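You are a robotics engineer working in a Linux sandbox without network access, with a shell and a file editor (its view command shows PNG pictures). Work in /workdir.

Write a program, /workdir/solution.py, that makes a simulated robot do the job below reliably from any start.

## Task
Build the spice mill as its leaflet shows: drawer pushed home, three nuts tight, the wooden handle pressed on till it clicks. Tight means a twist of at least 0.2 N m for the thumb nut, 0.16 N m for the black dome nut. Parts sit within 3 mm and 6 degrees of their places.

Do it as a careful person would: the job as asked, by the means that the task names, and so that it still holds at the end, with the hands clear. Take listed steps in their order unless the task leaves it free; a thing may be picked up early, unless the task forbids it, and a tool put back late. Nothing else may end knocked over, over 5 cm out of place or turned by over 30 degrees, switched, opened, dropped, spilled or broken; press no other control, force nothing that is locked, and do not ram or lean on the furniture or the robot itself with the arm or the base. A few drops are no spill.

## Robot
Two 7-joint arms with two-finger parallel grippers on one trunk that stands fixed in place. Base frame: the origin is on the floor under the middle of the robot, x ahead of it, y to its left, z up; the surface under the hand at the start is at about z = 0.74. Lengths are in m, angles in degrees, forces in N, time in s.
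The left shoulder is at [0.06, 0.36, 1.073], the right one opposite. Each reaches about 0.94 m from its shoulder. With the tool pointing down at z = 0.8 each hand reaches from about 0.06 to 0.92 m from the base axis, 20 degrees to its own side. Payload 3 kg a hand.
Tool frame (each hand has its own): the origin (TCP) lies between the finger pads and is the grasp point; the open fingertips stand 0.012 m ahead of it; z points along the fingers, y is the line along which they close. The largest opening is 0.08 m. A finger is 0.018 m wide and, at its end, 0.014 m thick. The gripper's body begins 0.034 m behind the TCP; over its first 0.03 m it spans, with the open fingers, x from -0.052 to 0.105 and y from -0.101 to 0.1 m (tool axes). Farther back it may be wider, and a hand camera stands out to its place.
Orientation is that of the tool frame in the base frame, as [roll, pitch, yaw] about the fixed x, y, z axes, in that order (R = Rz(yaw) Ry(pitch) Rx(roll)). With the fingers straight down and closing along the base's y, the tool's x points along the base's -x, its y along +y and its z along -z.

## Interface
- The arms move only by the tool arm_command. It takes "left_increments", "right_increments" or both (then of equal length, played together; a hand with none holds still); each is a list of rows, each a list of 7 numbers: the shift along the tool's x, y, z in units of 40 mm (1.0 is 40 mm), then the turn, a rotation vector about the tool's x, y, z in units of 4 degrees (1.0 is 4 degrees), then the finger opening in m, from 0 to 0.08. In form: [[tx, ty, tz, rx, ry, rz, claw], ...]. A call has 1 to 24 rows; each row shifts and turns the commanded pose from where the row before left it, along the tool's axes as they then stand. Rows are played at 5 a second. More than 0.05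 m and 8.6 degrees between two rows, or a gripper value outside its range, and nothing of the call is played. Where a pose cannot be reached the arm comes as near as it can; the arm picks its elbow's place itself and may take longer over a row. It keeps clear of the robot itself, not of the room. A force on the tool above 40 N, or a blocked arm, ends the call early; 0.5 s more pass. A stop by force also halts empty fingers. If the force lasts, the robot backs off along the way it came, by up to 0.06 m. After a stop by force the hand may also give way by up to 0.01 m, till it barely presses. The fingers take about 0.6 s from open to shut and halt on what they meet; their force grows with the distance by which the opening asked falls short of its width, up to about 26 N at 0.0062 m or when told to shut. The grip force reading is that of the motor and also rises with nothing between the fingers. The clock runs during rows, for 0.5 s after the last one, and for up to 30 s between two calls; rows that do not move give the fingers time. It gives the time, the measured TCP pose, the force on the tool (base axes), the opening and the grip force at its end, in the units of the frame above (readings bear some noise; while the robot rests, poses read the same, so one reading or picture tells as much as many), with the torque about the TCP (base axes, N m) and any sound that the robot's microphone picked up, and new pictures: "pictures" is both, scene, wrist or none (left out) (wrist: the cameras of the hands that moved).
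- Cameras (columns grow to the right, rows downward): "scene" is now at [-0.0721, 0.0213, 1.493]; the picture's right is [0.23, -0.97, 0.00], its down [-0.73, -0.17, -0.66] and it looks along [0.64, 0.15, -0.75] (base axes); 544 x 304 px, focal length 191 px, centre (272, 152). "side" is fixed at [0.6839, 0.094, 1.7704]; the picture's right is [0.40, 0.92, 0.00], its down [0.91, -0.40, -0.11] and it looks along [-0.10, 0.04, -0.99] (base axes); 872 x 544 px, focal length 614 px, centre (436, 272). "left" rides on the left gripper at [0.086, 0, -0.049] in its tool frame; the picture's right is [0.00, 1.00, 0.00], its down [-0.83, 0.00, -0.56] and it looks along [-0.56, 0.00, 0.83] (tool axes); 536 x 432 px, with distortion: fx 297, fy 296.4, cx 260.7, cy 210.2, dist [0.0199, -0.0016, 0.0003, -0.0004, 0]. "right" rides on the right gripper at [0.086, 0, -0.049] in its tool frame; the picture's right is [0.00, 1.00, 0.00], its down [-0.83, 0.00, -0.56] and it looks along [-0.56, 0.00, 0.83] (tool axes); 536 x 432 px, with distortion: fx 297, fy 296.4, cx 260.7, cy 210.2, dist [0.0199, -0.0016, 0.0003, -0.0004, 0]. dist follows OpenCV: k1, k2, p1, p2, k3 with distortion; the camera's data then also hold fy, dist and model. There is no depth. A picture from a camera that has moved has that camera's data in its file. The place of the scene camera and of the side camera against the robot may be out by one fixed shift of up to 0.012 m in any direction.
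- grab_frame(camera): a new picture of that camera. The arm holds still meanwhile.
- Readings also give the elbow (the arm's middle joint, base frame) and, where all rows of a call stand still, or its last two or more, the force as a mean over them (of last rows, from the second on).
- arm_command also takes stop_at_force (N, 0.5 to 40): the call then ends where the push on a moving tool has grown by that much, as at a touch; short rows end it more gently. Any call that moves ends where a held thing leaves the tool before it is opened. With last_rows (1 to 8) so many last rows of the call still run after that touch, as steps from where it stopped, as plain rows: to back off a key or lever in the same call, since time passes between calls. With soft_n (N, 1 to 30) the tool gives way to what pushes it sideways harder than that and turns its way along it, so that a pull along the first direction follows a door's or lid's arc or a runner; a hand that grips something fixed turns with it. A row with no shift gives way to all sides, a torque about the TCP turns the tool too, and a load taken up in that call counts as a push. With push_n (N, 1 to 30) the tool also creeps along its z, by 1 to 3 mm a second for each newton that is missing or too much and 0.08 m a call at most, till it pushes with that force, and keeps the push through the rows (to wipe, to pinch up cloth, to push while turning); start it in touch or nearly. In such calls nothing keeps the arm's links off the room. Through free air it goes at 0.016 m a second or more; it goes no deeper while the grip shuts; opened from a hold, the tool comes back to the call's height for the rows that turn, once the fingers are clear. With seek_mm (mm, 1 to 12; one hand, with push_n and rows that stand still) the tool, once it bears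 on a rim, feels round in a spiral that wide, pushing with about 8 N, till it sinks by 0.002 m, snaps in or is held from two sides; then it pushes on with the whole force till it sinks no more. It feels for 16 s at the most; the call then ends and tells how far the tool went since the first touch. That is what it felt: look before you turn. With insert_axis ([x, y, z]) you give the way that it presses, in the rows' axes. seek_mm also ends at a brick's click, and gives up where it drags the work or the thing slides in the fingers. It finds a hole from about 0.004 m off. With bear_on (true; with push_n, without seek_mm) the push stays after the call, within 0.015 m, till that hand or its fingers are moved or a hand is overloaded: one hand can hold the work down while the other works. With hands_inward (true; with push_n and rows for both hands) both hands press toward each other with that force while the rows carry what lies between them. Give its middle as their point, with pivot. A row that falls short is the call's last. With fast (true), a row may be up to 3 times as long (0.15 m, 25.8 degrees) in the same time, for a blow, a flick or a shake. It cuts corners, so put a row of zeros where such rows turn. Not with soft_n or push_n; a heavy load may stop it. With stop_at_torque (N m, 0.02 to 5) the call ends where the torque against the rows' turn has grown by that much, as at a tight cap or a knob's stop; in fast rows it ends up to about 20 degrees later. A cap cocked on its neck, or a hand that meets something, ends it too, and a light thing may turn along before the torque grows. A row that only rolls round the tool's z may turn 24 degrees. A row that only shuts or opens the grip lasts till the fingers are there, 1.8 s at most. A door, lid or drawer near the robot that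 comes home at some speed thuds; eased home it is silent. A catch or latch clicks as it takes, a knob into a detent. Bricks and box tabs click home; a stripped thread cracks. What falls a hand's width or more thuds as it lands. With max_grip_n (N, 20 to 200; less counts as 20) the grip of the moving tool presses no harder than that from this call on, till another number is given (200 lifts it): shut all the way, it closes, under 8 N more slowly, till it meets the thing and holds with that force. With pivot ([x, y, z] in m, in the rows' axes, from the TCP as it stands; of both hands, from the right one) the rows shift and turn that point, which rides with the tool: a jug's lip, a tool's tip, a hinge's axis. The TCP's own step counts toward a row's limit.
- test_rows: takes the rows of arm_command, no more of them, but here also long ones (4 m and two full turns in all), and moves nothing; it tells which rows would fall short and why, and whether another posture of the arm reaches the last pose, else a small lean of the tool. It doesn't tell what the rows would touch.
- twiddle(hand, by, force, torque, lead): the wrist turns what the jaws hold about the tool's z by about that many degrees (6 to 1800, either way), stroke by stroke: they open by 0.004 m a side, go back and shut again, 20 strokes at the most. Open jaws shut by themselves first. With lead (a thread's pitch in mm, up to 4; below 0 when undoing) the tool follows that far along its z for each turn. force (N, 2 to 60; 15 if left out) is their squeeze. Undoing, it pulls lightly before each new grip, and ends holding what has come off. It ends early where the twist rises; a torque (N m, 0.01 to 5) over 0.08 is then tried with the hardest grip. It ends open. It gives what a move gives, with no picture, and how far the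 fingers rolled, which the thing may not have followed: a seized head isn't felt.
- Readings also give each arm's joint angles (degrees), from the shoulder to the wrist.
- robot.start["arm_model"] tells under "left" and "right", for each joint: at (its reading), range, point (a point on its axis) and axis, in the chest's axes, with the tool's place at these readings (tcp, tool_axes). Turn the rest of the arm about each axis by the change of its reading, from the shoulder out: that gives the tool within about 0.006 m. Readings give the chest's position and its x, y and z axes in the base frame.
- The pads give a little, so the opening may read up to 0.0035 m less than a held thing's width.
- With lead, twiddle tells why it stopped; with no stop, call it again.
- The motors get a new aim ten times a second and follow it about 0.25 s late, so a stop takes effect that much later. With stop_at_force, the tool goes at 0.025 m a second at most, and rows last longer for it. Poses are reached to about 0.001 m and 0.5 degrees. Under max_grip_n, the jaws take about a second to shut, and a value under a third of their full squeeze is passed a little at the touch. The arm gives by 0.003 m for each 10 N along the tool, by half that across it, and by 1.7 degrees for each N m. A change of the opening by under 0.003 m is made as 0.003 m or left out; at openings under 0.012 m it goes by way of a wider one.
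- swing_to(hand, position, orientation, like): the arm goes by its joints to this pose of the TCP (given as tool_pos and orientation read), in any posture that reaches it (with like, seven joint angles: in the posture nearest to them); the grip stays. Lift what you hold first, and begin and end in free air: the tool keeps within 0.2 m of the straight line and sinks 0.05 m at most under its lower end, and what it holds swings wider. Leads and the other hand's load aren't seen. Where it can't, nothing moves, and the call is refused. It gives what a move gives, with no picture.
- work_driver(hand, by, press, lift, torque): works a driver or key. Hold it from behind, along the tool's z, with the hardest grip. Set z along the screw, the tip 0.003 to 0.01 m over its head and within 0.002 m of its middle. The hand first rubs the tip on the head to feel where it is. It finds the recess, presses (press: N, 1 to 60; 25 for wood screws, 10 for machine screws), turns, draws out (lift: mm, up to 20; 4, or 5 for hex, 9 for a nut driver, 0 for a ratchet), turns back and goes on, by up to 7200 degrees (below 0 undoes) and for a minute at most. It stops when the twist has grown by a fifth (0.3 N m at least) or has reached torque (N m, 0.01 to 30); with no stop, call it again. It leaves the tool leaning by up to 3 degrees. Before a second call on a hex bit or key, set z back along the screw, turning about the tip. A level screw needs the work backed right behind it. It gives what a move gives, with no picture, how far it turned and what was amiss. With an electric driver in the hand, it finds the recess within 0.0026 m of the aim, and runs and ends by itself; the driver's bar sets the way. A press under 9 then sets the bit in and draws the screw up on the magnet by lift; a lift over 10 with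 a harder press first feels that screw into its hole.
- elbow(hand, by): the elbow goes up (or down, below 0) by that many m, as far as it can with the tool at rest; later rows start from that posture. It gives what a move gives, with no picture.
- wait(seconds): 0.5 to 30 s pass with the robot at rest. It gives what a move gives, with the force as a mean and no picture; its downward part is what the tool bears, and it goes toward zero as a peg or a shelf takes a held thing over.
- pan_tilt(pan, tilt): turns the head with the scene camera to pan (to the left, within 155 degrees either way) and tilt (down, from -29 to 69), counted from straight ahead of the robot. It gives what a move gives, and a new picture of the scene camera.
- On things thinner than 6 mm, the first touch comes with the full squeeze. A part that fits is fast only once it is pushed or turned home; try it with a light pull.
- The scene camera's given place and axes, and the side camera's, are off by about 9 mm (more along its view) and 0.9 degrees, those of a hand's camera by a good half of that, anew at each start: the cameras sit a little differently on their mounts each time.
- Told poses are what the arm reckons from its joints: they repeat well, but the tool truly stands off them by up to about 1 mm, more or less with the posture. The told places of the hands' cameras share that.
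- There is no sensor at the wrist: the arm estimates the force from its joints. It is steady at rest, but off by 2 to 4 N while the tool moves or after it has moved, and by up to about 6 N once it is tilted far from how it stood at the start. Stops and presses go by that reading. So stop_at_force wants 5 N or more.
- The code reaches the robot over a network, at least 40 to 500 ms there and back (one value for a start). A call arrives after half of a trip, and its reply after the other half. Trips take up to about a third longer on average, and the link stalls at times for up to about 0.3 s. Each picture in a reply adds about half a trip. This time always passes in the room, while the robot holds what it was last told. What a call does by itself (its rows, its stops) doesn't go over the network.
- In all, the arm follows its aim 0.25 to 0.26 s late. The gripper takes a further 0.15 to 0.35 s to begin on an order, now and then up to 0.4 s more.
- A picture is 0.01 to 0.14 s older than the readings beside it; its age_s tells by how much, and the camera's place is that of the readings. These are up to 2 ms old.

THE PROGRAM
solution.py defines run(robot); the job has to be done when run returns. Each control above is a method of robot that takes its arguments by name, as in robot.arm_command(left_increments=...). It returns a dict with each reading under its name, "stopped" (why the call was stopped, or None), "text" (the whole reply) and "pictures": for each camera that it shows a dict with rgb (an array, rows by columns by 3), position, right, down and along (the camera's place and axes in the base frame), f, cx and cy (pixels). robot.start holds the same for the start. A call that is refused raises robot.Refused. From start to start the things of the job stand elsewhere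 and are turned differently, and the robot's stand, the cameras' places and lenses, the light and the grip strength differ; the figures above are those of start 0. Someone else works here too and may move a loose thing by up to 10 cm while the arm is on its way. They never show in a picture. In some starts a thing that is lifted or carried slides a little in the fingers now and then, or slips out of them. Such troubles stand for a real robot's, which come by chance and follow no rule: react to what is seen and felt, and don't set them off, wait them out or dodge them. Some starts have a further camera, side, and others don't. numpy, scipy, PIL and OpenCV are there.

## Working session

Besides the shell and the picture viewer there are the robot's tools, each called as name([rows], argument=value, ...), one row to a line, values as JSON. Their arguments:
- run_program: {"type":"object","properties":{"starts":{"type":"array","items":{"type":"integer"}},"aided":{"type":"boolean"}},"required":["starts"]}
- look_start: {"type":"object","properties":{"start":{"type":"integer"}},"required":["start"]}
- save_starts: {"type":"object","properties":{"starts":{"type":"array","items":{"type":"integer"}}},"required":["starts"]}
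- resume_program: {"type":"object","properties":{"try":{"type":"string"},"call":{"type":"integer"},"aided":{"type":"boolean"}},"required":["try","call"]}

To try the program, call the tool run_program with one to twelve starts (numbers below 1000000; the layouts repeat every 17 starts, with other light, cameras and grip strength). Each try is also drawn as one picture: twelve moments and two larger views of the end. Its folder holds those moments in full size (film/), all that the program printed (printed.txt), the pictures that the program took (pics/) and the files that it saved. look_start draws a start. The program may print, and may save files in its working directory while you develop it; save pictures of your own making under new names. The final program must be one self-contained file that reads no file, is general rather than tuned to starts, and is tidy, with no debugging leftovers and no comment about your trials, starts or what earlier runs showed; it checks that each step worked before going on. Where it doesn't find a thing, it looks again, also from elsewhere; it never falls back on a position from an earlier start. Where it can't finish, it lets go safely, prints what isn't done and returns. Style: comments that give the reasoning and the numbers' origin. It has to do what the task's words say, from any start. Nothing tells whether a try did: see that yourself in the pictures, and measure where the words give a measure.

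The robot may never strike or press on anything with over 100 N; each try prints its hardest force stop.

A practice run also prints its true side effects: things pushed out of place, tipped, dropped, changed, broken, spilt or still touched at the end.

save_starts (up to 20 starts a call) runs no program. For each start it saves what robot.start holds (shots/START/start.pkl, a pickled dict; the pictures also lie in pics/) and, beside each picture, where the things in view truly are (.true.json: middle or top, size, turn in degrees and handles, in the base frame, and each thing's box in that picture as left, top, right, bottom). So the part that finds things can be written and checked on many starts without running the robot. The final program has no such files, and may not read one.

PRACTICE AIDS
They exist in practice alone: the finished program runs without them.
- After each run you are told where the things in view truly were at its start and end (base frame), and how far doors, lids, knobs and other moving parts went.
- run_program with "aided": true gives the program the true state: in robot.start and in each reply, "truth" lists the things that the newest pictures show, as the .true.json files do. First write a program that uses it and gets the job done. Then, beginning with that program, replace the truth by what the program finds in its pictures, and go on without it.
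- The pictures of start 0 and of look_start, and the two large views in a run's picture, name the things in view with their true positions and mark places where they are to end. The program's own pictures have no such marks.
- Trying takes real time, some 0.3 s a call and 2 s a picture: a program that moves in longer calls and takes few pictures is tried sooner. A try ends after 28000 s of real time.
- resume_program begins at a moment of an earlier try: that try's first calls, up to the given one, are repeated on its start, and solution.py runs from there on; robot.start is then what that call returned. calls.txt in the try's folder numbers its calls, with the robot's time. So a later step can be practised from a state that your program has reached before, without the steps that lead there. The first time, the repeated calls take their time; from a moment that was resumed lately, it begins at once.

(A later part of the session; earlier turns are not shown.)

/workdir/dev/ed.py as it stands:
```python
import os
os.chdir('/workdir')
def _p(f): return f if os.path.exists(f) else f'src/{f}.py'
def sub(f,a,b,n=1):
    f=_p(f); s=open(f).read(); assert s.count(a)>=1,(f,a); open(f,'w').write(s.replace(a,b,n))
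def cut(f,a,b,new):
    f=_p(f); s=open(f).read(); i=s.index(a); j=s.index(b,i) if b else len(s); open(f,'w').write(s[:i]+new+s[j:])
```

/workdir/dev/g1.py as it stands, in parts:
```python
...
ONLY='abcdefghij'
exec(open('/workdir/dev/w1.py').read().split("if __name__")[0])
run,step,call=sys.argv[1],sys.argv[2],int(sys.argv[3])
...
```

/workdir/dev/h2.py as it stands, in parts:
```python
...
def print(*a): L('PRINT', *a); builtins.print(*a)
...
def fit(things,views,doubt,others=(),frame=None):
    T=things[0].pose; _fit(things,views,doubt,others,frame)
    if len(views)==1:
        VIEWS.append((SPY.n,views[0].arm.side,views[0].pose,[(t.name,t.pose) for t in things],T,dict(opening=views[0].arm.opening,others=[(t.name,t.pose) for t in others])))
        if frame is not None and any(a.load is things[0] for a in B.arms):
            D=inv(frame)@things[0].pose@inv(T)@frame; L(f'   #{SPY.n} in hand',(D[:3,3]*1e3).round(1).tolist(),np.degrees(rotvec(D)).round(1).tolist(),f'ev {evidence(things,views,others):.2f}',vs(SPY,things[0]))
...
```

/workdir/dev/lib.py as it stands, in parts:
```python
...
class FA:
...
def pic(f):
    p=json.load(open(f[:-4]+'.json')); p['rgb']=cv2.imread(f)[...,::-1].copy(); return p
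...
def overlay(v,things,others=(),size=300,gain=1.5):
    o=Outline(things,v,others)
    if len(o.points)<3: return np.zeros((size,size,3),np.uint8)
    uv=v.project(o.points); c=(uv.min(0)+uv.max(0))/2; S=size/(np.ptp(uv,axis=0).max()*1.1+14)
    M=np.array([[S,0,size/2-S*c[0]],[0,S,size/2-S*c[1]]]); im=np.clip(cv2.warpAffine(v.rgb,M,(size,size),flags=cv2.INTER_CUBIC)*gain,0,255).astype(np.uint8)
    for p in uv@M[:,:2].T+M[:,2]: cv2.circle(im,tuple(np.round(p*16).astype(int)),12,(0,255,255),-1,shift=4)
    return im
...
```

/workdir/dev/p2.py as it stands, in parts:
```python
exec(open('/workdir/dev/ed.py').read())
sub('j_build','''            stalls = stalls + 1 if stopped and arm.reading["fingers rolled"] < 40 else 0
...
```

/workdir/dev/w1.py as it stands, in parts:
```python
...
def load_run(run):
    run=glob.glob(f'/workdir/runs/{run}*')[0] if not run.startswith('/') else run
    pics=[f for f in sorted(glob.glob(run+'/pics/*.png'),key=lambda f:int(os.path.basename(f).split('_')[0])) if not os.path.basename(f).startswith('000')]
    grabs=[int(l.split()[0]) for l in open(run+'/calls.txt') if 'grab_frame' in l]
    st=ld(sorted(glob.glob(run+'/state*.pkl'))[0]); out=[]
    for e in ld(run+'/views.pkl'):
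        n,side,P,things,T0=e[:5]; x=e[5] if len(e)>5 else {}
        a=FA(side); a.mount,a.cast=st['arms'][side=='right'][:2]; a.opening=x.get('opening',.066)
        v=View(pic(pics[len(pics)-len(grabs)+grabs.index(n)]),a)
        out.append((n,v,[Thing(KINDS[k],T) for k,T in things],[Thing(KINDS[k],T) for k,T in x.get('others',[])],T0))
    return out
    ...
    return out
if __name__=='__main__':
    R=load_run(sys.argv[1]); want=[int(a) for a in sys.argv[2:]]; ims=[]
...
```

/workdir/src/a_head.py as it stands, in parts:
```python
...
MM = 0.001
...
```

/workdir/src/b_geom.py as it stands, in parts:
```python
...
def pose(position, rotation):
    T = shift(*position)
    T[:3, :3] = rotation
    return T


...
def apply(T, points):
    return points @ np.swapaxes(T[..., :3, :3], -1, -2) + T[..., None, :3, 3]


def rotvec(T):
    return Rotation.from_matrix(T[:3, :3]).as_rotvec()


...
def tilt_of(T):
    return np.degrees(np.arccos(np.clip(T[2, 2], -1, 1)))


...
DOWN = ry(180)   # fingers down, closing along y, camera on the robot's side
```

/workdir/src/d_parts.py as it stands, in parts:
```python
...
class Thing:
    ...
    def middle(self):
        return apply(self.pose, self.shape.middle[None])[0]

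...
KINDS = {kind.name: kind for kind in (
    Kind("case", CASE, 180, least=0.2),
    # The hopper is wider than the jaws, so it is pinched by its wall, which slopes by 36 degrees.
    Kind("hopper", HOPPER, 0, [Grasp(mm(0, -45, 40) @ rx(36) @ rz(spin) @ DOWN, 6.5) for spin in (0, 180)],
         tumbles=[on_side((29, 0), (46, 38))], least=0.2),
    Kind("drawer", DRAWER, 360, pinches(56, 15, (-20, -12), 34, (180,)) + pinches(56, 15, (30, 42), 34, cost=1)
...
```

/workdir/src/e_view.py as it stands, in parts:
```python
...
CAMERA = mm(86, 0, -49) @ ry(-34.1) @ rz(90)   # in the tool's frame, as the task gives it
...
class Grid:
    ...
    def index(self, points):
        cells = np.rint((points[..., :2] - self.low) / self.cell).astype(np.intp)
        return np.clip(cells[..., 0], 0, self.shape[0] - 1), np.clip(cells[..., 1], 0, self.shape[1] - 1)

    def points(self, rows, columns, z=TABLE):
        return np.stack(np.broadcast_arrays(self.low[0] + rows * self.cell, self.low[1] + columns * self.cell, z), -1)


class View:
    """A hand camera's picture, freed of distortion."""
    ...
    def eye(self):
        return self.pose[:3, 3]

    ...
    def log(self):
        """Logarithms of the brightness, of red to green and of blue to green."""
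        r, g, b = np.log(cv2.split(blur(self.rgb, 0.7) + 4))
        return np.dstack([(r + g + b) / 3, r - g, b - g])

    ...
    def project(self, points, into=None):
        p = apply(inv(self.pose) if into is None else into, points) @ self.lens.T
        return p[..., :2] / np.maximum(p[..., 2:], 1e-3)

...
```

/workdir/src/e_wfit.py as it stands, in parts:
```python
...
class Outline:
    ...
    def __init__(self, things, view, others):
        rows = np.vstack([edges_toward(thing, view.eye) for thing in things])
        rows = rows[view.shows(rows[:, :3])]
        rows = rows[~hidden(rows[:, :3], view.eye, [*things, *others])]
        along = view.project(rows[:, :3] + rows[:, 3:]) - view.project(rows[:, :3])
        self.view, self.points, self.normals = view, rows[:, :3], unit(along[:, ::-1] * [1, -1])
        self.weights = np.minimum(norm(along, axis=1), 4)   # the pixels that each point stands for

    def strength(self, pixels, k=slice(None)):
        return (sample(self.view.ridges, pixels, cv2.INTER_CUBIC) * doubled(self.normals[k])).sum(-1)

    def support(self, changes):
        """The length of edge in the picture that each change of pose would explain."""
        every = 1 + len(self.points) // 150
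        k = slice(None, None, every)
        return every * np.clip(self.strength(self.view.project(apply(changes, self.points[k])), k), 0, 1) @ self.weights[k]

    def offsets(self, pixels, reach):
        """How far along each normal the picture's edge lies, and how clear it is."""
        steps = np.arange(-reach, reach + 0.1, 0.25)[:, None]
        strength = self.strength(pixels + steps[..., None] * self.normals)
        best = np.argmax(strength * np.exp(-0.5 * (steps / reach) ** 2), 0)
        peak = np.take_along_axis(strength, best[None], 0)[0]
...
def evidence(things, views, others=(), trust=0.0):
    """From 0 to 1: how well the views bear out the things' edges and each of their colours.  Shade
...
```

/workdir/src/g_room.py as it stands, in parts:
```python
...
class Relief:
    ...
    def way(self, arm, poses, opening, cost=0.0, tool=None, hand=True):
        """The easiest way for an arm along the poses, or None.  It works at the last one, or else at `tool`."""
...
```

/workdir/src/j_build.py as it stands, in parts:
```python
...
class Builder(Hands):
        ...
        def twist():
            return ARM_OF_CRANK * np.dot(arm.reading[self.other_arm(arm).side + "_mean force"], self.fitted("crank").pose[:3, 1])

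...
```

View /workdir/runs/044_start28/film.png

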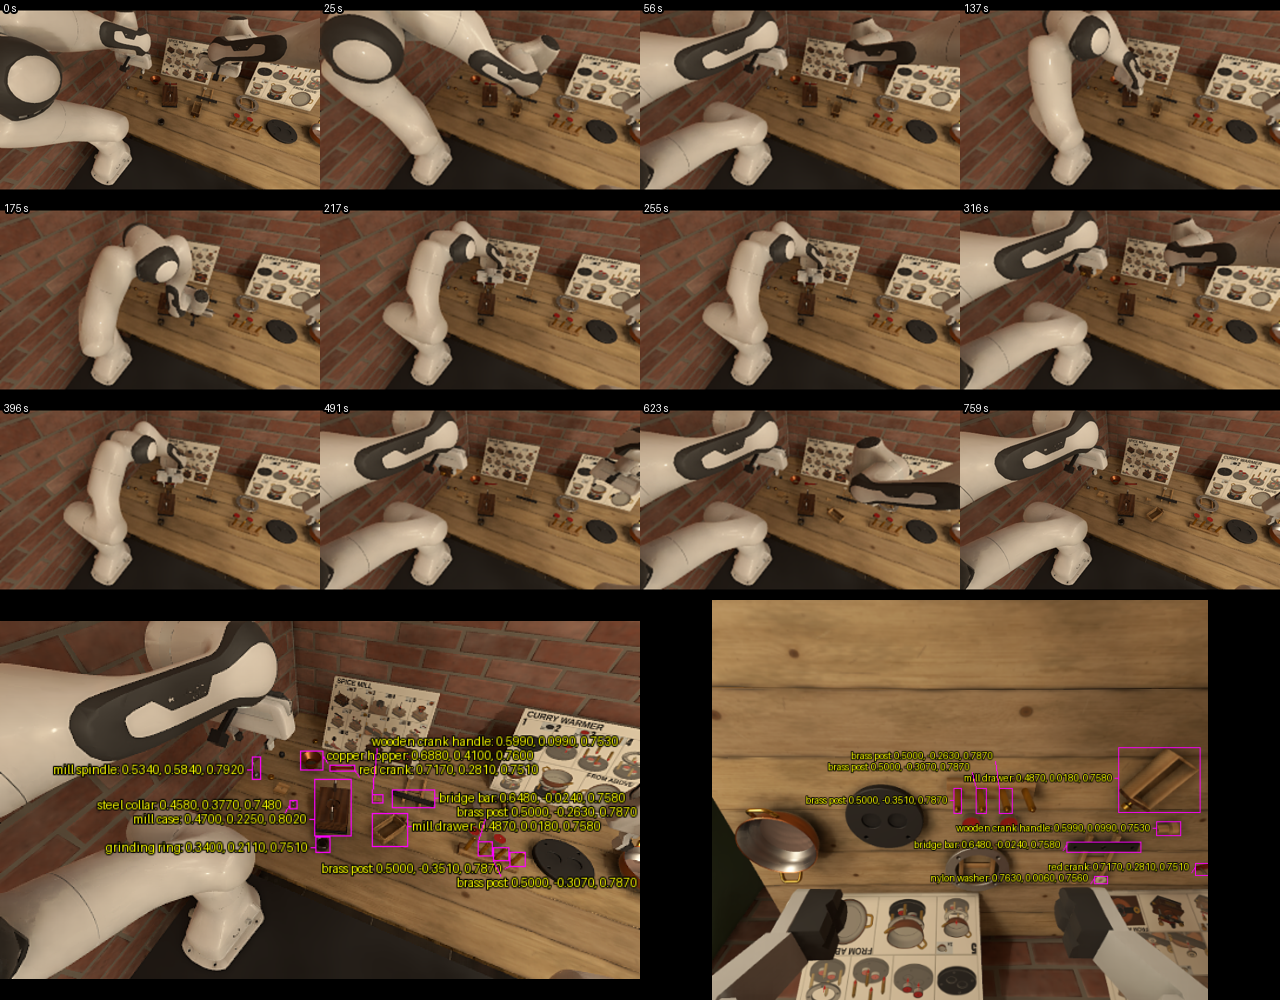

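```bash
cd /workdir && grep -h "in hand" runs/04[0-4]_start*/log.txt | head -0; for r in runs/03[3-9]_start* runs/04[0-4]_start*; do awk -v r=$(basename $r) '/took/ {p=$3; l=$6} /in hand/ {print p, l, r, $0}' $r/log.txt 2>/dev/null; done | sort -s -k1,1 | sed 's/ in hand//; s/_start/s/; s/  */ /g' | grep -E "^(drawer|bar|crank|hopper)" | cut -c1-150; cd dev; python3 w1.py 044_start28 71 192
```

```text
bar 15 033s15 #212 [-0.3, -0.4, 0.3] [0.1, -2.3, -0.1] ev 0.60 err [-0.4, -0.5, -0.8] yaw 0.6 tilt 2/2
bar 15 033s2 #485 [-0.6, 0.0, 0.3] [-0.0, -0.1, 0.1] ev 0.64 err [-0.7, -0.9, -1.3] yaw -0.3 tilt 0/0
bar 15 033s7 #244 [-0.1, -0.7, 1.6] [-0.0, 0.1, 0.3] ev 0.62 err [-0.4, -2.3, -0.6] yaw 0.6 tilt 0/1
bar 15 034s17 #329 [-0.4, -0.2, 0.8] [0.0, -2.9, 0.0] ev 0.54 err [-0.8, -0.7, -1.1] yaw -0.1 tilt 3/3
bar 15 034s27 #147 [-0.2, 0.2, 0.3] [0.0, 0.1, -0.2] ev 0.61 err [0.5, 0.1, -0.3] yaw 0.5 tilt 0/0
bar 15 034s32 #258 [-0.6, 0.1, -0.3] [0.1, -0.6, -0.3] ev 0.67 err [0.8, 1.7, -0.2] yaw -0.2 tilt 0/0
bar 15 035s0 #146 [-0.9, -0.3, 1.2] [-0.1, 0.3, 0.4] ev 0.65 err [-1.1, -0.5, -1.4] yaw -0.4 tilt 0/0
bar 15 035s10 #143 [-0.5, 0.1, 0.2] [-0.1, 0.2, 0.3] ev 0.50 err [0.5, -0.7, -0.9] yaw -0.1 tilt 0/0
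bar 15 035s2 #131 [-1.5, 0.1, -0.7] [-0.0, -0.3, 0.1] ev 0.64 err [-0.1, -0.2, -1.4] yaw -0.0 tilt 0/0
bar 15 035s9 #205 [-1.9, 0.1, 1.1] [0.0, -0.4, -0.2] ev 0.53 err [0.2, 0.3, -2.2] yaw -0.0 tilt 0/0
bar 15 038s5 #209 [-0.8, -0.0, 0.4] [0.1, -0.5, -0.4] ev 0.65 err [0.1, 0.7, -1.5] yaw 0.2 tilt 1/0
bar 0 041s6 #362 [-0.2, -0.1, -0.1] [0.0, 0.7, 0.3] ev 0.68 err [0.1, 0.3, -1.4] yaw -0.3 tilt 1/0
bar 15 043s6 #307 [0.1, -0.0, 0.6] [-0.1, 0.5, 0.2] ev 0.69 err [-0.8, -0.2, -0.8] yaw 0.1 tilt 0/0
bar 15 044s18 #163 [-0.1, -0.1, 1.4] [-0.1, 0.1, 0.4] ev 0.67 err [-1.5, -0.5, -0.8] yaw 0.3 tilt 0/0
bar 15 044s20 #151 [-0.3, 0.3, 0.4] [-0.2, -0.7, 0.5] ev 0.64 err [-0.3, -0.1, -1.0] yaw -0.3 tilt 1/0
bar 15 044s24 #149 [-0.8, -0.1, -0.4] [0.1, 0.1, -0.4] ev 0.62 err [0.1, -0.3, -1.0] yaw 0.1 tilt 0/0
bar 15 044s26 #159 [-1.2, -0.4, 1.0] [-0.1, 0.2, 0.5] ev 0.66 err [0.5, -0.6, -1.1] yaw 0.2 tilt 0/0
crank 11 033s2 #794 [-0.0, 0.4, -0.3] [0.1, -1.3, -0.4] ev 0.68 err [-1.1, -0.3, -1.8] yaw -0.4 tilt 2/2
crank 0 033s7 #434 [-0.6, -0.4, -0.3] [0.1, -0.0, 0.1] ev 0.52 err [0.9, -0.9, 0.3] yaw 0.2 tilt 0/1
crank 6 034s27 #253 [2.5, 0.1, 0.9] [-0.1, 1.8, 0.2] ev 0.45 err [3.2, 2.7, -0.5] yaw 0.1 tilt 2/9
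crank 0 034s32 #430 [-0.6, 0.1, -0.2] [0.0, -1.2, -0.2] ev 0.62 err [0.8, 0.2, 0.3] yaw 0.1 tilt 1/1
crank 0 035s0 #327 [-0.3, 0.3, -0.6] [-0.2, -0.3, -0.2] ev 0.57 err [-1.3, 1.1, -0.5] yaw 0.5 tilt 0/0
crank 20 035s10 #505 [0.6, 0.0, 6.9] [-0.5, 5.5, 0.0] ev 0.54 err [0.0, 1.3, 0.6] yaw -0.2 tilt 5/5
crank 12 035s2 #238 [-0.0, 0.4, -0.8] [0.3, -0.5, -0.0] ev 0.66 err [-0.6, -0.1, -1.9] yaw 0.3 tilt 1/2
crank 15 035s9 #415 [-0.1, -0.1, 0.5] [-0.3, 1.1, 0.4] ev 0.61 err [0.8, 0.9, 0.3] yaw 0.7 tilt 1/0
crank 15 038s5 #430 [1.1, 0.2, 0.9] [-0.1, -3.9, 0.0] ev 0.64 err [-0.1, 1.0, -1.1] yaw 0.2 tilt 4/4
crank 0 038s5 #591 [-0.2, -0.0, -0.1] [-0.0, -1.6, 0.2] ev 0.63 err [0.1, -0.4, 1.0] yaw 0.0 tilt 2/1
crank 15 039s5 #430 [1.0, 0.2, 0.5] [-0.3, -3.8, 0.2] ev 0.66 err [-0.3, 0.4, -0.6] yaw 0.3 tilt 4/4
crank 0 040s5 #430 [0.3, 0.2, 1.0] [-0.3, 0.4, -0.2] ev 0.59 err [0.3, 1.2, -1.0] yaw 0.4 tilt 0/0
crank 0 043s6 #502 [-1.6, -0.1, 0.1] [0.0, 3.4, 0.0] ev 0.69 err [1.4, 0.1, -0.3] yaw 0.5 tilt 3/4
crank 0 044s18 #288 [-0.4, -0.0, -0.9] [-0.1, -1.0, 0.2] ev 0.71 err [-0.3, 0.1, 0.7] yaw 0.5 tilt 1/1
crank 0 044s20 #279 [0.0, 0.1, -0.3] [-0.0, -1.3, -0.2] ev 0.60 err [-0.5, 0.7, -0.1] yaw 0.2 tilt 1/0
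crank 28 044s24 #329 [0.2, -0.1, -0.3] [-0.0, -0.7, 0.1] ev 0.34 err [0.1, -0.8, 0.4] yaw 0.4 tilt 1/0
crank 15 044s26 #378 [-1.2, -0.2, -0.2] [-0.0, 0.3, 0.1] ev 0.58 err [0.7, 0.8, -1.3] yaw 0.2 tilt 0/0
drawer 20 033s15 #68 [0.1, -0.5, -1.4] [0.1, -0.0, -0.4] ev 0.35 err [0.0, 0.7, -0.2] yaw -0.4 tilt 1/1
drawer 20 033s2 #69 [-0.1, 0.1, 0.1] [-0.2, 0.1, -0.3] ev 0.41 err [-0.9, -0.3, -0.5] yaw -0.6 tilt 0/0
drawer 20 033s7 #142 [0.5, 0.1, -1.5] [-0.1, 0.9, -0.4] ev 0.27 err [0.7, -0.1, -0.3] yaw -0.4 tilt 1/0
drawer 20 034s17 #68 [1.0, -0.2, -0.5] [-0.1, 0.2, -0.3] ev 0.36 err [0.2, -0.6, -0.9] yaw 0.0 tilt 0/0
drawer 20 034s27 #69 [0.5, -0.2, -1.2] [0.1, 0.2, -0.4] ev 0.55 err [-1.2, 0.3, 0.3] yaw -0.4 tilt 0/0
drawer 20 034s32 #114 [-0.4, 0.3, -1.8] [0.1, 0.3, 0.2] ev 0.53 err [0.2, 2.6, 0.5] yaw 0.6 tilt 0/0
drawer 20 035s0 #67 [0.4, -0.2, -0.1] [-0.0, 0.1, -0.1] ev 0.42 err [-0.4, -0.3, -0.6] yaw -0.2 tilt 0/0
drawer 20 035s10 #68 [-0.0, -0.2, -1.1] [-0.3, 0.4, 0.0] ev 0.52 err [0.7, 0.4, 0.0] yaw 0.2 tilt 0/0
drawer 20 035s2 #57 [-0.4, 0.2, -1.2] [-0.1, 0.1, -0.2] ev 0.39 err [-0.9, -0.6, -0.8] yaw 0.1 tilt 0/0
drawer 20 035s9 #68 [0.9, -0.3, -1.4] [-0.1, 0.1, -0.3] ev 0.56 err [2.0, -0.2, 0.1] yaw 0.0 tilt 0/0
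drawer 20 038s1 #90 [-0.9, -0.5, -0.1] [-0.1, 0.7, -0.8] ev 0.16 err [-1.0, 0.2, -0.5] yaw 0.3 tilt 1/0
drawer 20 038s5 #74 [0.4, -0.1, -1.2] [0.1, 0.3, -0.0] ev 0.42 err [0.4, 0.9, -0.4] yaw -0.3 tilt 0/0
drawer 20 041s1 #89 [-1.0, -0.6, -0.4] [0.1, 1.1, -0.3] ev 0.16 err [-0.9, -0.3, -1.3] yaw -0.2 tilt 1/0
drawer 20 041s6 #88 [0.1, 0.0, -0.7] [-0.1, 0.7, 0.1] ev 0.29 err [0.6, -0.1, -0.0] yaw 0.6 tilt 0/0
drawer 20 043s1 #90 [0.8, -0.2, -2.0] [0.1, 0.6, -0.1] ev 0.18 err [-0.2, -0.9, 0.4] yaw 0.2 tilt 1/0
drawer 20 043s6 #88 [-0.2, 0.1, -1.1] [-0.2, 0.8, 0.2] ev 0.26 err [0.5, 0.3, 0.5] yaw -0.1 tilt 1/0
drawer 20 044s18 #89 [-0.0, -0.1, -0.5] [-0.0, 1.0, -0.4] ev 0.20 err [-0.5, -0.0, -0.4] yaw 0.2 tilt 1/0
drawer 20 044s20 #70 [-1.5, -0.1, -0.3] [-0.2, 0.0, -0.2] ev 0.44 err [0.9, 1.6, -0.3] yaw 0.2 tilt 0/0
drawer 20 044s24 #69 [1.0, -0.1, -1.9] [0.1, 0.4, -0.2] ev 0.57 err [1.5, 0.0, -0.1] yaw -0.7 tilt 1/0
drawer 20 044s26 #69 [-0.6, -0.2, -0.2] [-0.1, 0.1, -0.0] ev 0.56 err [0.5, -0.2, -0.3] yaw 0.4 tilt 0/0
drawer 20 044s28 #71 [-1.5, 0.0, 2.2] [0.0, 4.6, -0.0] ev 0.19 err [-0.5, 1.5, -3.9] yaw 0.3 tilt 4/0
drawer 20 044s28 #192 [-2.2, 0.1, 1.1] [0.3, 4.7, 0.0] ev 0.22 err [-0.7, 1.3, -4.5] yaw -0.5 tilt 5/0
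drawer 20 044s28 #372 [-1.7, 0.2, 0.8] [0.2, 4.6, 0.0] ev 0.21 err [-0.8, 1.1, -4.3] yaw -0.1 tilt 5/0
hopper 36 033s15 #193 [-0.7, 0.2, -0.6] [-0.5, 1.0, -0.1] ev 0.48 err [-0.1, 0.5, -0.8] tilt 1/1
hopper 36 033s2 #468 [0.3, 0.1, -0.9] [-0.7, -0.4, 0.0] ev 0.41 err [0.4, -1.2, -0.4] tilt 1/1
hopper 36 033s7 #226 [-0.1, 0.3, -0.3] [-0.8, 0.4, -0.0] ev 0.40 err [-0.0, -0.5, -1.1] tilt 1/1
hopper 36 034s17 #258 [-1.0, -0.4, 0.5] [1.0, 0.8, 0.1] ev 0.50 err [0.8, 0.9, -0.7] tilt 1/1
hopper 36 034s27 #130 [-0.2, 0.3, 0.0] [-0.8, 0.4, -0.0] ev 0.50 err [0.4, 0.8, -0.4] tilt 1/1
hopper 36 034s32 #239 [-0.8, 0.2, -0.2] [-0.7, 1.4, -0.1] ev 0.47 err [-0.0, 0.3, -0.9] tilt 1/1
hopper 36 035s0 #127 [-0.7, -0.4, -0.4] [1.0, 1.3, 0.0] ev 0.58 err [-0.3, -0.4, -1.3] tilt 2/2
hopper 36 035s10 #125 [-0.6, 0.2, -0.4] [-0.5, 1.0, -0.0] ev 0.49 err [-0.1, -0.1, -0.6] tilt 1/1
hopper 36 035s2 #114 [0.4, 0.0, -0.3] [0.7, -0.4, -0.0] ev 0.50 err [-0.8, -0.6, 0.2] tilt 1/1
hopper 36 035s9 #187 [0.8, 0.2, 0.6] [-0.5, -0.9, 0.0] ev 0.51 err [0.3, 0.3, -0.8] tilt 1/1
hopper 36 038s5 #191 [0.5, 0.3, -0.1] [-0.8, -0.6, 0.0] ev 0.44 err [0.4, 0.7, 0.1] tilt 1/1
hopper 36 041s6 #345 [0.5, 0.2, 0.2] [-0.8, -2.8, 0.0] ev 0.44 err [0.2, 0.0, -0.6] tilt 2/3
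hopper 36 043s6 #289 [0.7, 0.2, -0.6] [-0.7, -0.4, 0.0] ev 0.44 err [-0.3, 0.3, -0.7] tilt 1/1
hopper 36 044s18 #144 [0.8, 0.0, -0.8] [-0.5, -1.0, 0.0] ev 0.47 err [-0.3, 0.2, -0.3] tilt 1/1
hopper 36 044s20 #132 [1.1, 0.4, -0.1] [-0.6, -0.7, 0.0] ev 0.42 err [0.8, 0.4, -0.2] tilt 1/1
hopper 36 044s24 #129 [-0.5, -0.1, -0.5] [0.7, -0.0, 0.0] ev 0.45 err [-0.1, -0.7, 0.1] tilt 1/1
hopper 36 044s26 #141 [1.0, -0.2, 0.2] [-0.6, -2.7, 0.0] ev 0.44 err [0.3, -0.1, -0.6] tilt 2/3
71 case edge 0.53 | walnut n268 like 0.25 med [-0.3700000047683716, 0.009999999776482582, 0.14000000059604645] | black n141 like 0.16 med [-2.299999952316284, -0.2199999988079071, 0.49000000953674316] | steel n12 like 0.42 med [-0.6399999856948853, -0.03999999910593033, 0.05999999865889549]
71 drawer edge 0.72 | walnut n38 like 0.13 med [-0.9399999976158142, -0.05000000074505806, 0.20000000298023224] | brass n4 like 0.96 med [-0.3799999952316284, 0.07000000029802322, -0.75]
192 case edge 0.53 | walnut n268 like 0.25 med [-0.3499999940395355, 0.009999999776482582, 0.14000000059604645] | black n141 like 0.15 med [-2.3299999237060547, -0.2199999988079071, 0.5] | steel n12 like 0.61 med [-0.5899999737739563, -0.05999999865889549, 0.09000000357627869]
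192 drawer edge 0.76 | walnut n38 like 0.16 med [-0.9399999976158142, -0.05000000074505806, 0.20000000298023224] | brass n4 like 0.97 med [-0.38999998569488525, 0.07000000029802322, -0.7699999809265137]
```

View /workdir/pics/w1.png

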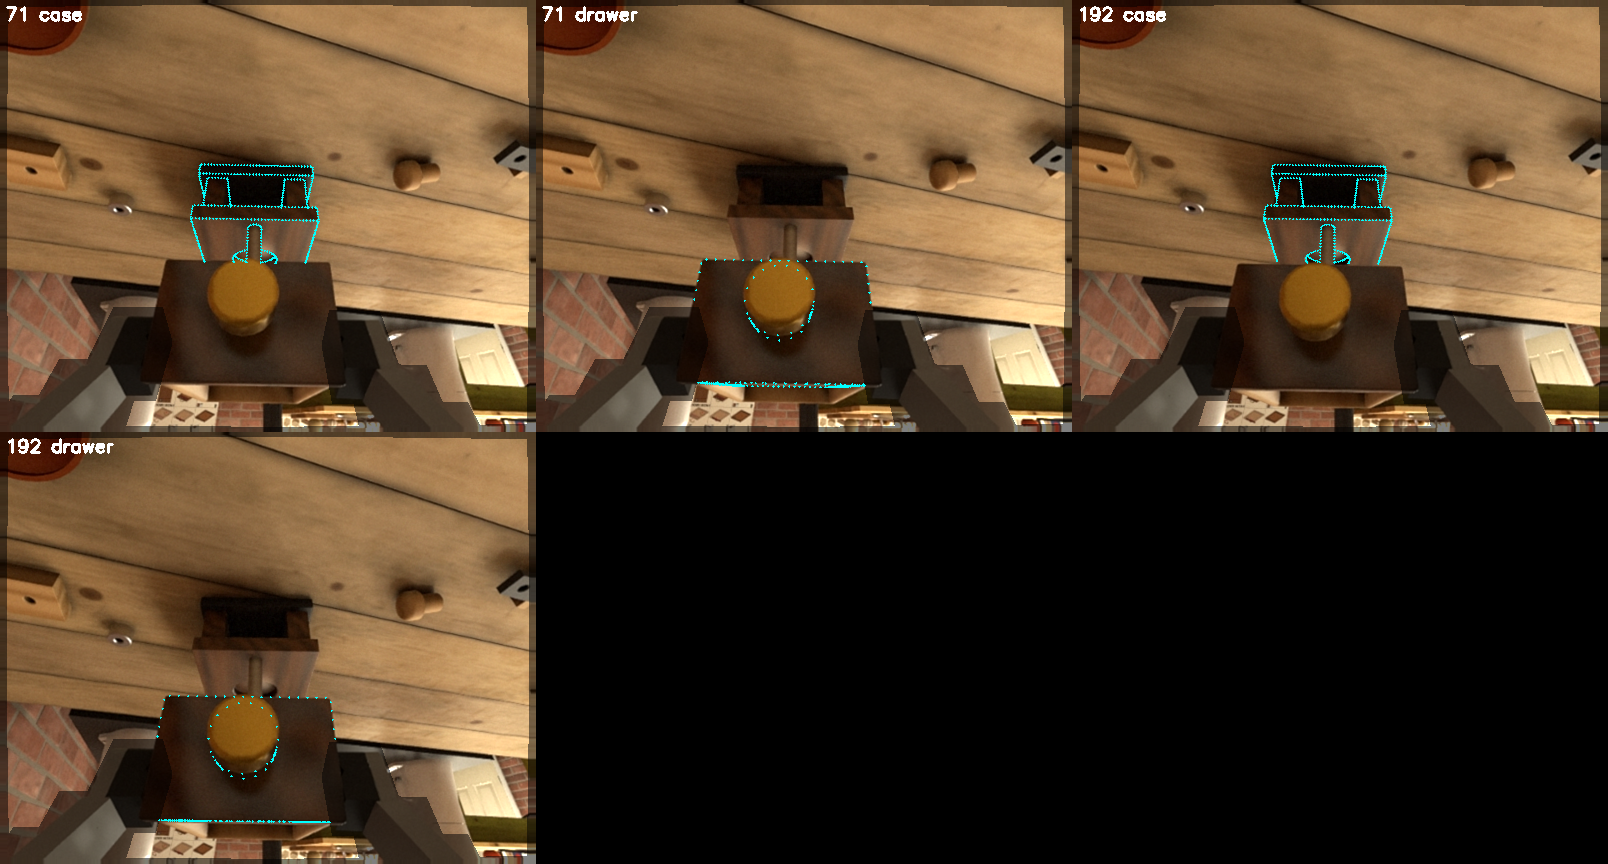

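```bash
cd /workdir/dev && cat > ih.py <<'E'
# regression of the in-hand fits:  python ih.py build | python ih.py [kinds]
exec(open('/workdir/dev/w1.py').read().split("if __name__")[0]); import re
if sys.argv[1:]==['build']:
    out=[]
    for run in sorted(glob.glob('/workdir/runs/03[4-9]_*')+glob.glob('/workdir/runs/0[4-9]*')):
        if not os.path.exists(run+'/views.pkl') or not glob.glob(run+'/state*.pkl'): continue
        L={int(m[1]):(np.array(eval(m[2])),float(m[3])) for m in re.finditer(r'#(\d+) in hand .* err (\[.*?\]).* tilt \d+/(\d+)',open(run+'/log.txt').read())}
        pics=[f for f in sorted(glob.glob(run+'/pics/*.png'),key=lambda f:int(os.path.basename(f).split('_')[0])) if not os.path.basename(f).startswith('000')]
        grabs=[int(l.split()[0]) for l in open(run+'/calls.txt') if 'grab_frame' in l]; st=ld(sorted(glob.glob(run+'/state*.pkl'))[0])
        for n,side,P,things,T0,x in ld(run+'/views.pkl'):
            if n in L and things[0][0]!='case' and not(things[0][0]=='crank' and 'handle' in dict(x['others'])):
                t=Thing(KINDS[things[0][0]],things[0][1])
                out.append((os.path.basename(run),n,pics[len(pics)-len(grabs)+grabs.index(n)],side,st['arms'][side=='right'][:3],x,t.name,T0,t.middle-L[n][0]*MM,L[n][1]))
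    pickle.dump(out,open('/workdir/cache/inhand.pkl','wb')); print(len(out)); sys.exit()
def cases(kinds):
    for run,n,f,side,(mount,cast,cams),x,name,T0,mid,tilt in ld('/workdir/cache/inhand.pkl'):
        if kinds and name not in kinds: continue
        a=FA(side); a.mount,a.cast,a.opening=mount,cast,x['opening']; v=View(pic(f),a)
        yield run.replace('_start','s'),n,v,Thing(KINDS[name],T0),[Thing(KINDS[k],T) for k,T in x['others']],v.told@inv(CAMERA@twist(np.mean(cams,0))),mid,tilt
def infit(v,t,others,tool):
    droop = 1.5 + norm(t.middle[:2] - tool[:2, 3]) / (25 * MM); fit([t],[v],(2,.3,2,.3,droop,.3),others,tool)
if os.path.exists('ih_new.py'): exec(open('ih_new.py').read())
if __name__=='__main__':
    E={}
    for run,n,v,t,others,tool,mid,tilt in cases(sys.argv[1:]):
        e0=(t.middle-mid)*1e3; infit(v,t,others,tool); e=(t.middle-mid)*1e3; d=tilt_of(t.pose)-tilt
        E.setdefault(t.name,[]).append((norm(e0[:2]),norm(e[:2]),abs(e0[2]),abs(e[2]),abs(d)))
        if norm(e[:2])>2.2 or abs(e[2])>2.5 or abs(d)>2.2: print(run,n,t.name,f'lean {tilt_of(tool@DOWN):.0f}',e0.round(1),e.round(1),f'tilt {tilt_of(t.pose):.0f}/{tilt:.0f}')
    for k,e in E.items(): print(k,len(e),'rms xy0 xy z0 z tilt',np.sqrt(np.mean(np.square(e),0)).round(2))
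E
python3 ih.py build && time python3 ih.py
```

```text
170
034s27 253 crank lean 37 [1.4 2.4 1.8] [ 4.9  3.  -0.4] tilt 2/9
034s27 380 handle lean 36 [ 0.7  1.3 -0.4] [ 1.6  1.6 -0.6] tilt 2/2
035s10 109 spindle lean 0 [ 2.  -1.1 -1.5] [ 2.2 -1.2 -1.2] tilt 1/0
043s6 217 spindle lean 58 [ 0.8  0.1 -3.2] [ 3.4 -1.5 -3.3] tilt 3/0
043s6 390 nut lean 0 [  -2.1 -289.6  137.1] [  -2.1 -289.6  136.2] tilt 1/0
043s6 432 nut lean 0 [1.5 2.6 0.2] [ 0.5  0.8 -3.7] tilt 1/180
043s6 669 dome lean 40 [0.3 0.3 0. ] [ 4.5 -0.8 -0.6] tilt 3/0
044s26 69 drawer lean 20 [ 0.3 -0.7 -0.7] [ 0.3  2.2 -4.6] tilt 5/0
044s28 71 drawer lean 20 [0.6 1.8 0.3] [-0.5  1.5 -3.9] tilt 4/0
044s28 192 drawer lean 20 [ 0.7  1.7 -1.5] [-0.7  1.3 -4.5] tilt 5/0
044s28 372 drawer lean 20 [-0.   1.4 -1.5] [-0.9  1.1 -3.9] tilt 4/0
drawer 20 rms xy0 xy z0 z tilt [1.54 1.25 1.01 1.97 2.04]
ring 18 rms xy0 xy z0 z tilt [0.99 1.   0.98 0.85 0.88]
spindle 15 rms xy0 xy z0 z tilt [1.13 1.47 1.38 1.13 1.12]
hopper 14 rms xy0 xy z0 z tilt [0.89 0.67 0.48 0.63 0.35]
bar 14 rms xy0 xy z0 z tilt [1.16 0.93 0.83 1.18 0.42]
nut 26 rms xy0 xy z0 z tilt [56.81 56.81 26.9  26.72 35.2 ]
washer 13 rms xy0 xy z0 z tilt [1.33 1.18 0.77 0.68 0.89]
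collar 13 rms xy0 xy z0 z tilt [1.22 1.04 0.93 0.63 0.62]
crank 15 rms xy0 xy z0 z tilt [1.21 1.79 1.78 0.82 1.96]
dome 12 rms xy0 xy z0 z tilt [1.01 1.58 0.81 0.51 0.85]
handle 10 rms xy0 xy z0 z tilt [1.11 1.31 0.74 0.65 0.57]
real	0m20.387s
user	0m30.601s
sys	0m2.054s
```

```bash
cd /workdir && for r in runs/02[89]_start* runs/03[3-9]_start* runs/04[0-4]_start*; do grep -B2 -H "slipped\|closed to\|width" $r/log.txt 2>/dev/null | grep -B2 "PRINT" | sed 's/runs.//; s/.log.txt//' | cut -c1-170; done; sed -n 106,138p runs/043_start6/log.txt | cut -c1-140
```

```text
033_start15:  #99 took ring left lean 0 width 45.1 cost 0.2
033_start15-    #100 swing_to left [-13.2, -19.4, 10.9] stopped (left hand): the held thing left the tool; the commanded pose is now the measured one  
033_start15:PRINT Attempt 1 failed: the ring slipped out of the fingers.
034_start17-   #268 measure barx1 1v edge 0.71 col 0.85 ok err [0.9, -0.9, 0.0] yaw -0.4 tilt 0/0
034_start17-    #272 arm_command left [-1.6, 2.2, 0.1] stopped in row 5 (left hand): the held thing left the tool; the commanded pose is now the measured one  
034_start17:PRINT Attempt 1 at the bar failed: the bar slipped out of the fingers.
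035_start10:  #200 took nut left lean 0 width 26.0 cost 0.0
035_start10-    #201 swing_to left [-1.2, -0.3, 1.1] stopped (left hand): the held thing left the tool; the commanded pose is now the measured one  
035_start10:PRINT Attempt 1 at the nut failed: the nut slipped out of the fingers.
--
035_start10:  #319 took collar left lean 0 width 24.1 cost 0.0
035_start10-    #320 swing_to left [-2.1, -1.3, 2.9] stopped (left hand): the held thing left the tool; the commanded pose is now the measured one  
035_start10:PRINT Attempt 1 at the collar failed: the collar slipped out of the fingers.
038_start5-== #301 t=712 nut
038_start5-   #305 measure nutx1 1v edge 0.75 col 0.73 ok err [0.1, -0.9, 0.5] tilt 0/0
038_start5:PRINT Attempt 1 at the nut failed: the fingers closed to 0.0 mm, which is not the nut's width.
--
038_start5-== #654 t=1398 dome
038_start5-   #657 measure domex1 1v edge 0.57 col 0.69 ok err [1.4, -1.2, -0.3] tilt 90/90
038_start5:PRINT Attempt 2 at the dome failed: the fingers closed to 21.6 mm, which is not the dome's width.
--
038_start5-== #709 t=1481 dome
038_start5-   #712 measure domex1 1v edge 0.50 col 0.73 ok err [3.8, -6.7, -0.3] tilt 90/90
038_start5:PRINT Attempt 3 at the dome failed: the fingers closed to 21.4 mm, which is not the dome's width.
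--
038_start5-== #764 t=1567 dome
038_start5-   #767 measure domex1 1v edge 0.57 col 0.74 ok err [1.8, -0.3, -0.3] tilt 90/90
038_start5:PRINT Attempt 4 at the dome failed: the fingers closed to 21.6 mm, which is not the dome's width.
041_start1:  #110 took ring left lean 0 width 45.3 cost 0.1
041_start1-    #111 arm_command left [0.5, -0.8, -1.0] stopped in row 4 (left hand): the held thing left the tool; the commanded pose is now the measured one  
041_start1-PRINT Attempt 1 at the ring failed: the left arm fell short of its aim: stopped in row 4 (left hand): the held thing left the tool; the commanded pose is now t
041_start1:PRINT Attempt 2 at the ring failed: the ring slipped out of the fingers.
044_start24-== #237 t=803 collar
044_start24-   #241 measure collarx1 1v edge 0.79 col 0.78 ok err [0.7, 0.1, -0.2] tilt 0/0
044_start24:PRINT Attempt 1 at the collar failed: the fingers closed to 0.0 mm, which is not the collar's width.
044_start28-   #306 measure drawerx1 1v edge 0.61 col 0.20 ok err [0.6, 1.1, -0.2] yaw -0.0 tilt 0/0
044_start28-    #310 arm_command left [-0.9, 0.5, -0.3] stopped in row 5 (left hand): the held thing left the tool; the commanded pose is now the measured one  
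044_start28:PRINT Attempt 3 at the drawer failed: the drawer slipped out of the fingers.
    #398 feel short 8.2
    #401 feel short 2.2
   #404 measure casex7 1v edge 0.70 col 0.63 ok err [-1.0, 0.7, -0.5] yaw 0.1 tilt 0/0
   #404 measure nutx1 1v edge 0.70 col 0.66 ok err [-2.9, -289.2, 118.5] tilt 0/0
   inspect nut [-0.4, -0.3, 5.6]
   #406 measure casex7 1v edge 0.67 col 0.62 ok err [-0.6, 0.3, -0.8] yaw 0.3 tilt 0/0
   #406 measure nutx1 1v edge 0.68 col 0.74 ok err [-2.9, -289.4, 118.8] tilt 0/0
   inspect nut [-0.3, -0.2, 6.1]
    #409 twiddle left [-1.2, -1.2, 0.0] None  1080.0
    #410 twiddle left [-0.9, -0.5, 0.4] None  940.0
    #411 twiddle left [-0.6, -1.4, 0.2] the force on the tool passed its limit at 40 N (the readings are from after the stop); the commanded
   #414 measure casex7 1v edge 0.60 col 0.54 ok err [-0.4, 1.4, -0.3] yaw 0.6 tilt 0/0
   #414 measure nutx1 1v edge 0.75 col 0.85 ok err [-3.0, -288.3, 113.2] tilt 0/0
   inspect nut [-0.4, -0.3, 0.1]
== #414 t=917 nut
  #421 examined nut err [-19.0, -18.8, -72.5] tilt 0/80 heading 0
   #424 measure nutx1 1v edge 0.71 col 0.70 ok err [-19.1, -15.5, -72.5] tilt 0/80
  #428 took nut left lean 0 width 25.5 cost 0.0
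   #432 measure casex7 1v edge 0.60 col 0.58 ok err [-0.3, -0.0, -1.2] yaw -0.1 tilt 0/0
   #432 in hand [-2.2, -0.0, 3.9] [0.0, 0.7, 0.0] ev 0.22 err [0.5, 0.8, -3.7] tilt 1/180
    #434 feel short 5.0
    #437 feel short 3.6
   #440 measure casex8 1v edge 0.60 col 0.59 ok err [-0.9, 0.2, -0.5] yaw 0.1 tilt 0/0
   #440 measure nutx1 1v edge 0.65 col 0.46 ok err [-0.3, -0.0, -5.6] tilt 0/180
   inspect nut [0.9, -0.1, 0.4]
   #442 measure casex8 1v edge 0.61 col 0.57 ok err [-0.8, 0.1, -0.6] yaw 0.1 tilt 0/0
   #442 measure nutx1 1v edge 0.67 col 0.48 ok err [-0.3, -0.1, -5.8] tilt 0/180
   inspect nut [0.9, 0.0, 0.4]
    #445 twiddle left [0.2, -0.7, -0.6] None  1010.0
    #446 twiddle left [-1.0, -1.1, 0.0] None  940.0
    #447 twiddle left [-0.6, -0.1, 0.1] the twist at the wrist rose to the torque asked for  209.0
   #450 measure casex8 1v edge 0.63 col 0.52 ok err [-0.2, -0.2, -0.2] yaw -0.5 tilt 0/0
   #450 measure nutx1 1v edge 0.60 col 0.64 ok err [-0.2, 0.0, -5.6] tilt 0/180
```

```bash
cd /workdir/dev && cat > p3.py <<'E'
exec(open('/workdir/dev/ed.py').read())
sub('e_wfit','''        self.weights = np.minimum(norm(along, axis=1), 4)   # the pixels that each point stands for
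''','''        self.spacing = norm(along, axis=1)
        self.weights = np.minimum(self.spacing, 4)   # the pixels that each point stands for
''')
sub('e_wfit','''        k = slice(None, None, every)
        return every * np.clip(self.strength(self.view.project(apply(changes, self.points[k])), k), 0, 1) @ self.weights[k]
''','''        k = slice(None, None, every)
        pixels, now, normals = self.view.project(apply(changes, self.points[k])), self.view.project(self.points[k]), self.normals[k]
        # Edges that run side by side must not all claim one strong edge of the picture.
        across, along = (np.abs(((now - now[:, None]) * way[:, None]).sum(-1)) for way in (normals, normals[:, ::-1] * [1, -1]))
        i, j = np.nonzero((np.abs(normals @ normals.T) > 0.97) & (along < every * self.spacing[k] / 2) & (across > 3) & (across < 30))
        crowd = 1 + (np.abs(((pixels[:, j] - pixels[:, i]) * normals[i]).sum(-1)) < 2) @ np.eye(len(now), dtype=np.float32)[i]
        return every * (np.clip(self.strength(pixels, k), 0, 1) / crowd) @ self.weights[k]
''')
E
python3 p3.py; time python3 ih.py
```

```text
034s27 253 crank lean 37 [1.4 2.4 1.8] [ 4.9  3.  -0.4] tilt 2/9
034s27 380 handle lean 36 [ 0.7  1.3 -0.4] [ 1.6  1.6 -0.6] tilt 2/2
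035s10 109 spindle lean 0 [ 2.  -1.1 -1.5] [ 2.2 -1.2 -1.2] tilt 1/0
043s6 217 spindle lean 58 [ 0.8  0.1 -3.2] [ 3.4 -1.5 -3.3] tilt 3/0
043s6 390 nut lean 0 [  -2.1 -289.6  137.1] [  -2.1 -289.6  136.2] tilt 1/0
043s6 432 nut lean 0 [1.5 2.6 0.2] [ 0.5  0.8 -3.7] tilt 1/180
043s6 669 dome lean 40 [0.3 0.3 0. ] [ 4.5 -0.8 -0.6] tilt 3/0
drawer 20 rms xy0 xy z0 z tilt [1.54 1.2  1.01 0.7  0.54]
ring 18 rms xy0 xy z0 z tilt [0.99 1.   0.98 0.85 0.88]
spindle 15 rms xy0 xy z0 z tilt [1.13 1.47 1.38 1.13 1.12]
hopper 14 rms xy0 xy z0 z tilt [0.89 0.67 0.48 0.62 0.35]
bar 14 rms xy0 xy z0 z tilt [1.16 0.93 0.83 1.18 0.42]
nut 26 rms xy0 xy z0 z tilt [56.81 56.81 26.9  26.72 35.2 ]
washer 13 rms xy0 xy z0 z tilt [1.33 1.18 0.77 0.68 0.89]
collar 13 rms xy0 xy z0 z tilt [1.22 1.04 0.93 0.63 0.62]
crank 15 rms xy0 xy z0 z tilt [1.21 1.79 1.78 0.82 1.96]
dome 12 rms xy0 xy z0 z tilt [1.01 1.6  0.81 0.51 0.85]
handle 10 rms xy0 xy z0 z tilt [1.11 1.31 0.74 0.65 0.57]
real	0m24.853s
user	0m44.729s
sys	0m2.113s
```

```bash
cd /workdir/dev && cat > ih2.py <<'E'
exec(open('ih.py').read().split("if __name__")[0].replace("if sys.argv[1:]==['build']","if 0"),globals()) if 0 else None
src=open('ih.py').read(); exec(src[:src.rindex("if __name__")])
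want=[a.split(':') for a in sys.argv[1:]]; ims=[]
for run,n,v,t,others,tool,mid,tilt in cases([]):
    if [run,str(n)] in want:
        a=overlay(v,[t],others,400); e0=evidence([t],[v],others,1); T=t.pose; infit(v,t,others,tool); D=inv(tool)@t.pose@inv(T)@tool
        print(run,n,(D[:3,3]*1e3).round(1),np.degrees(rotvec(D)).round(1),f'{e0:.2f} {evidence([t],[v],others,1):.2f}',(inv(tool)[:3,:3]@(mid-t.middle)*1e3).round(1))
        ims.append(np.vstack([a,overlay(v,[t],others,400)]))
cv2.imwrite('/workdir/pics/w1.png',np.hstack(ims)[...,::-1])
E
python3 ih2.py 034s27:253 043s6:217 043s6:669
```

```text
034s27 253 [ 3.8  0.2 -0.2] [-0.1  1.8  0.2] 0.41 0.77 [-4.6  1.8  2.9]
043s6 217 [ 1.6  0.1 -2.8] [-0.1  2.8  0.1] 0.30 0.38 [-4.8  0.4  1.3]
043s6 669 [ 3.9 -0.  -2.2] [ 0.  -2.7 -0. ] 0.39 0.90 [-3.9  0.4  2.5]
```

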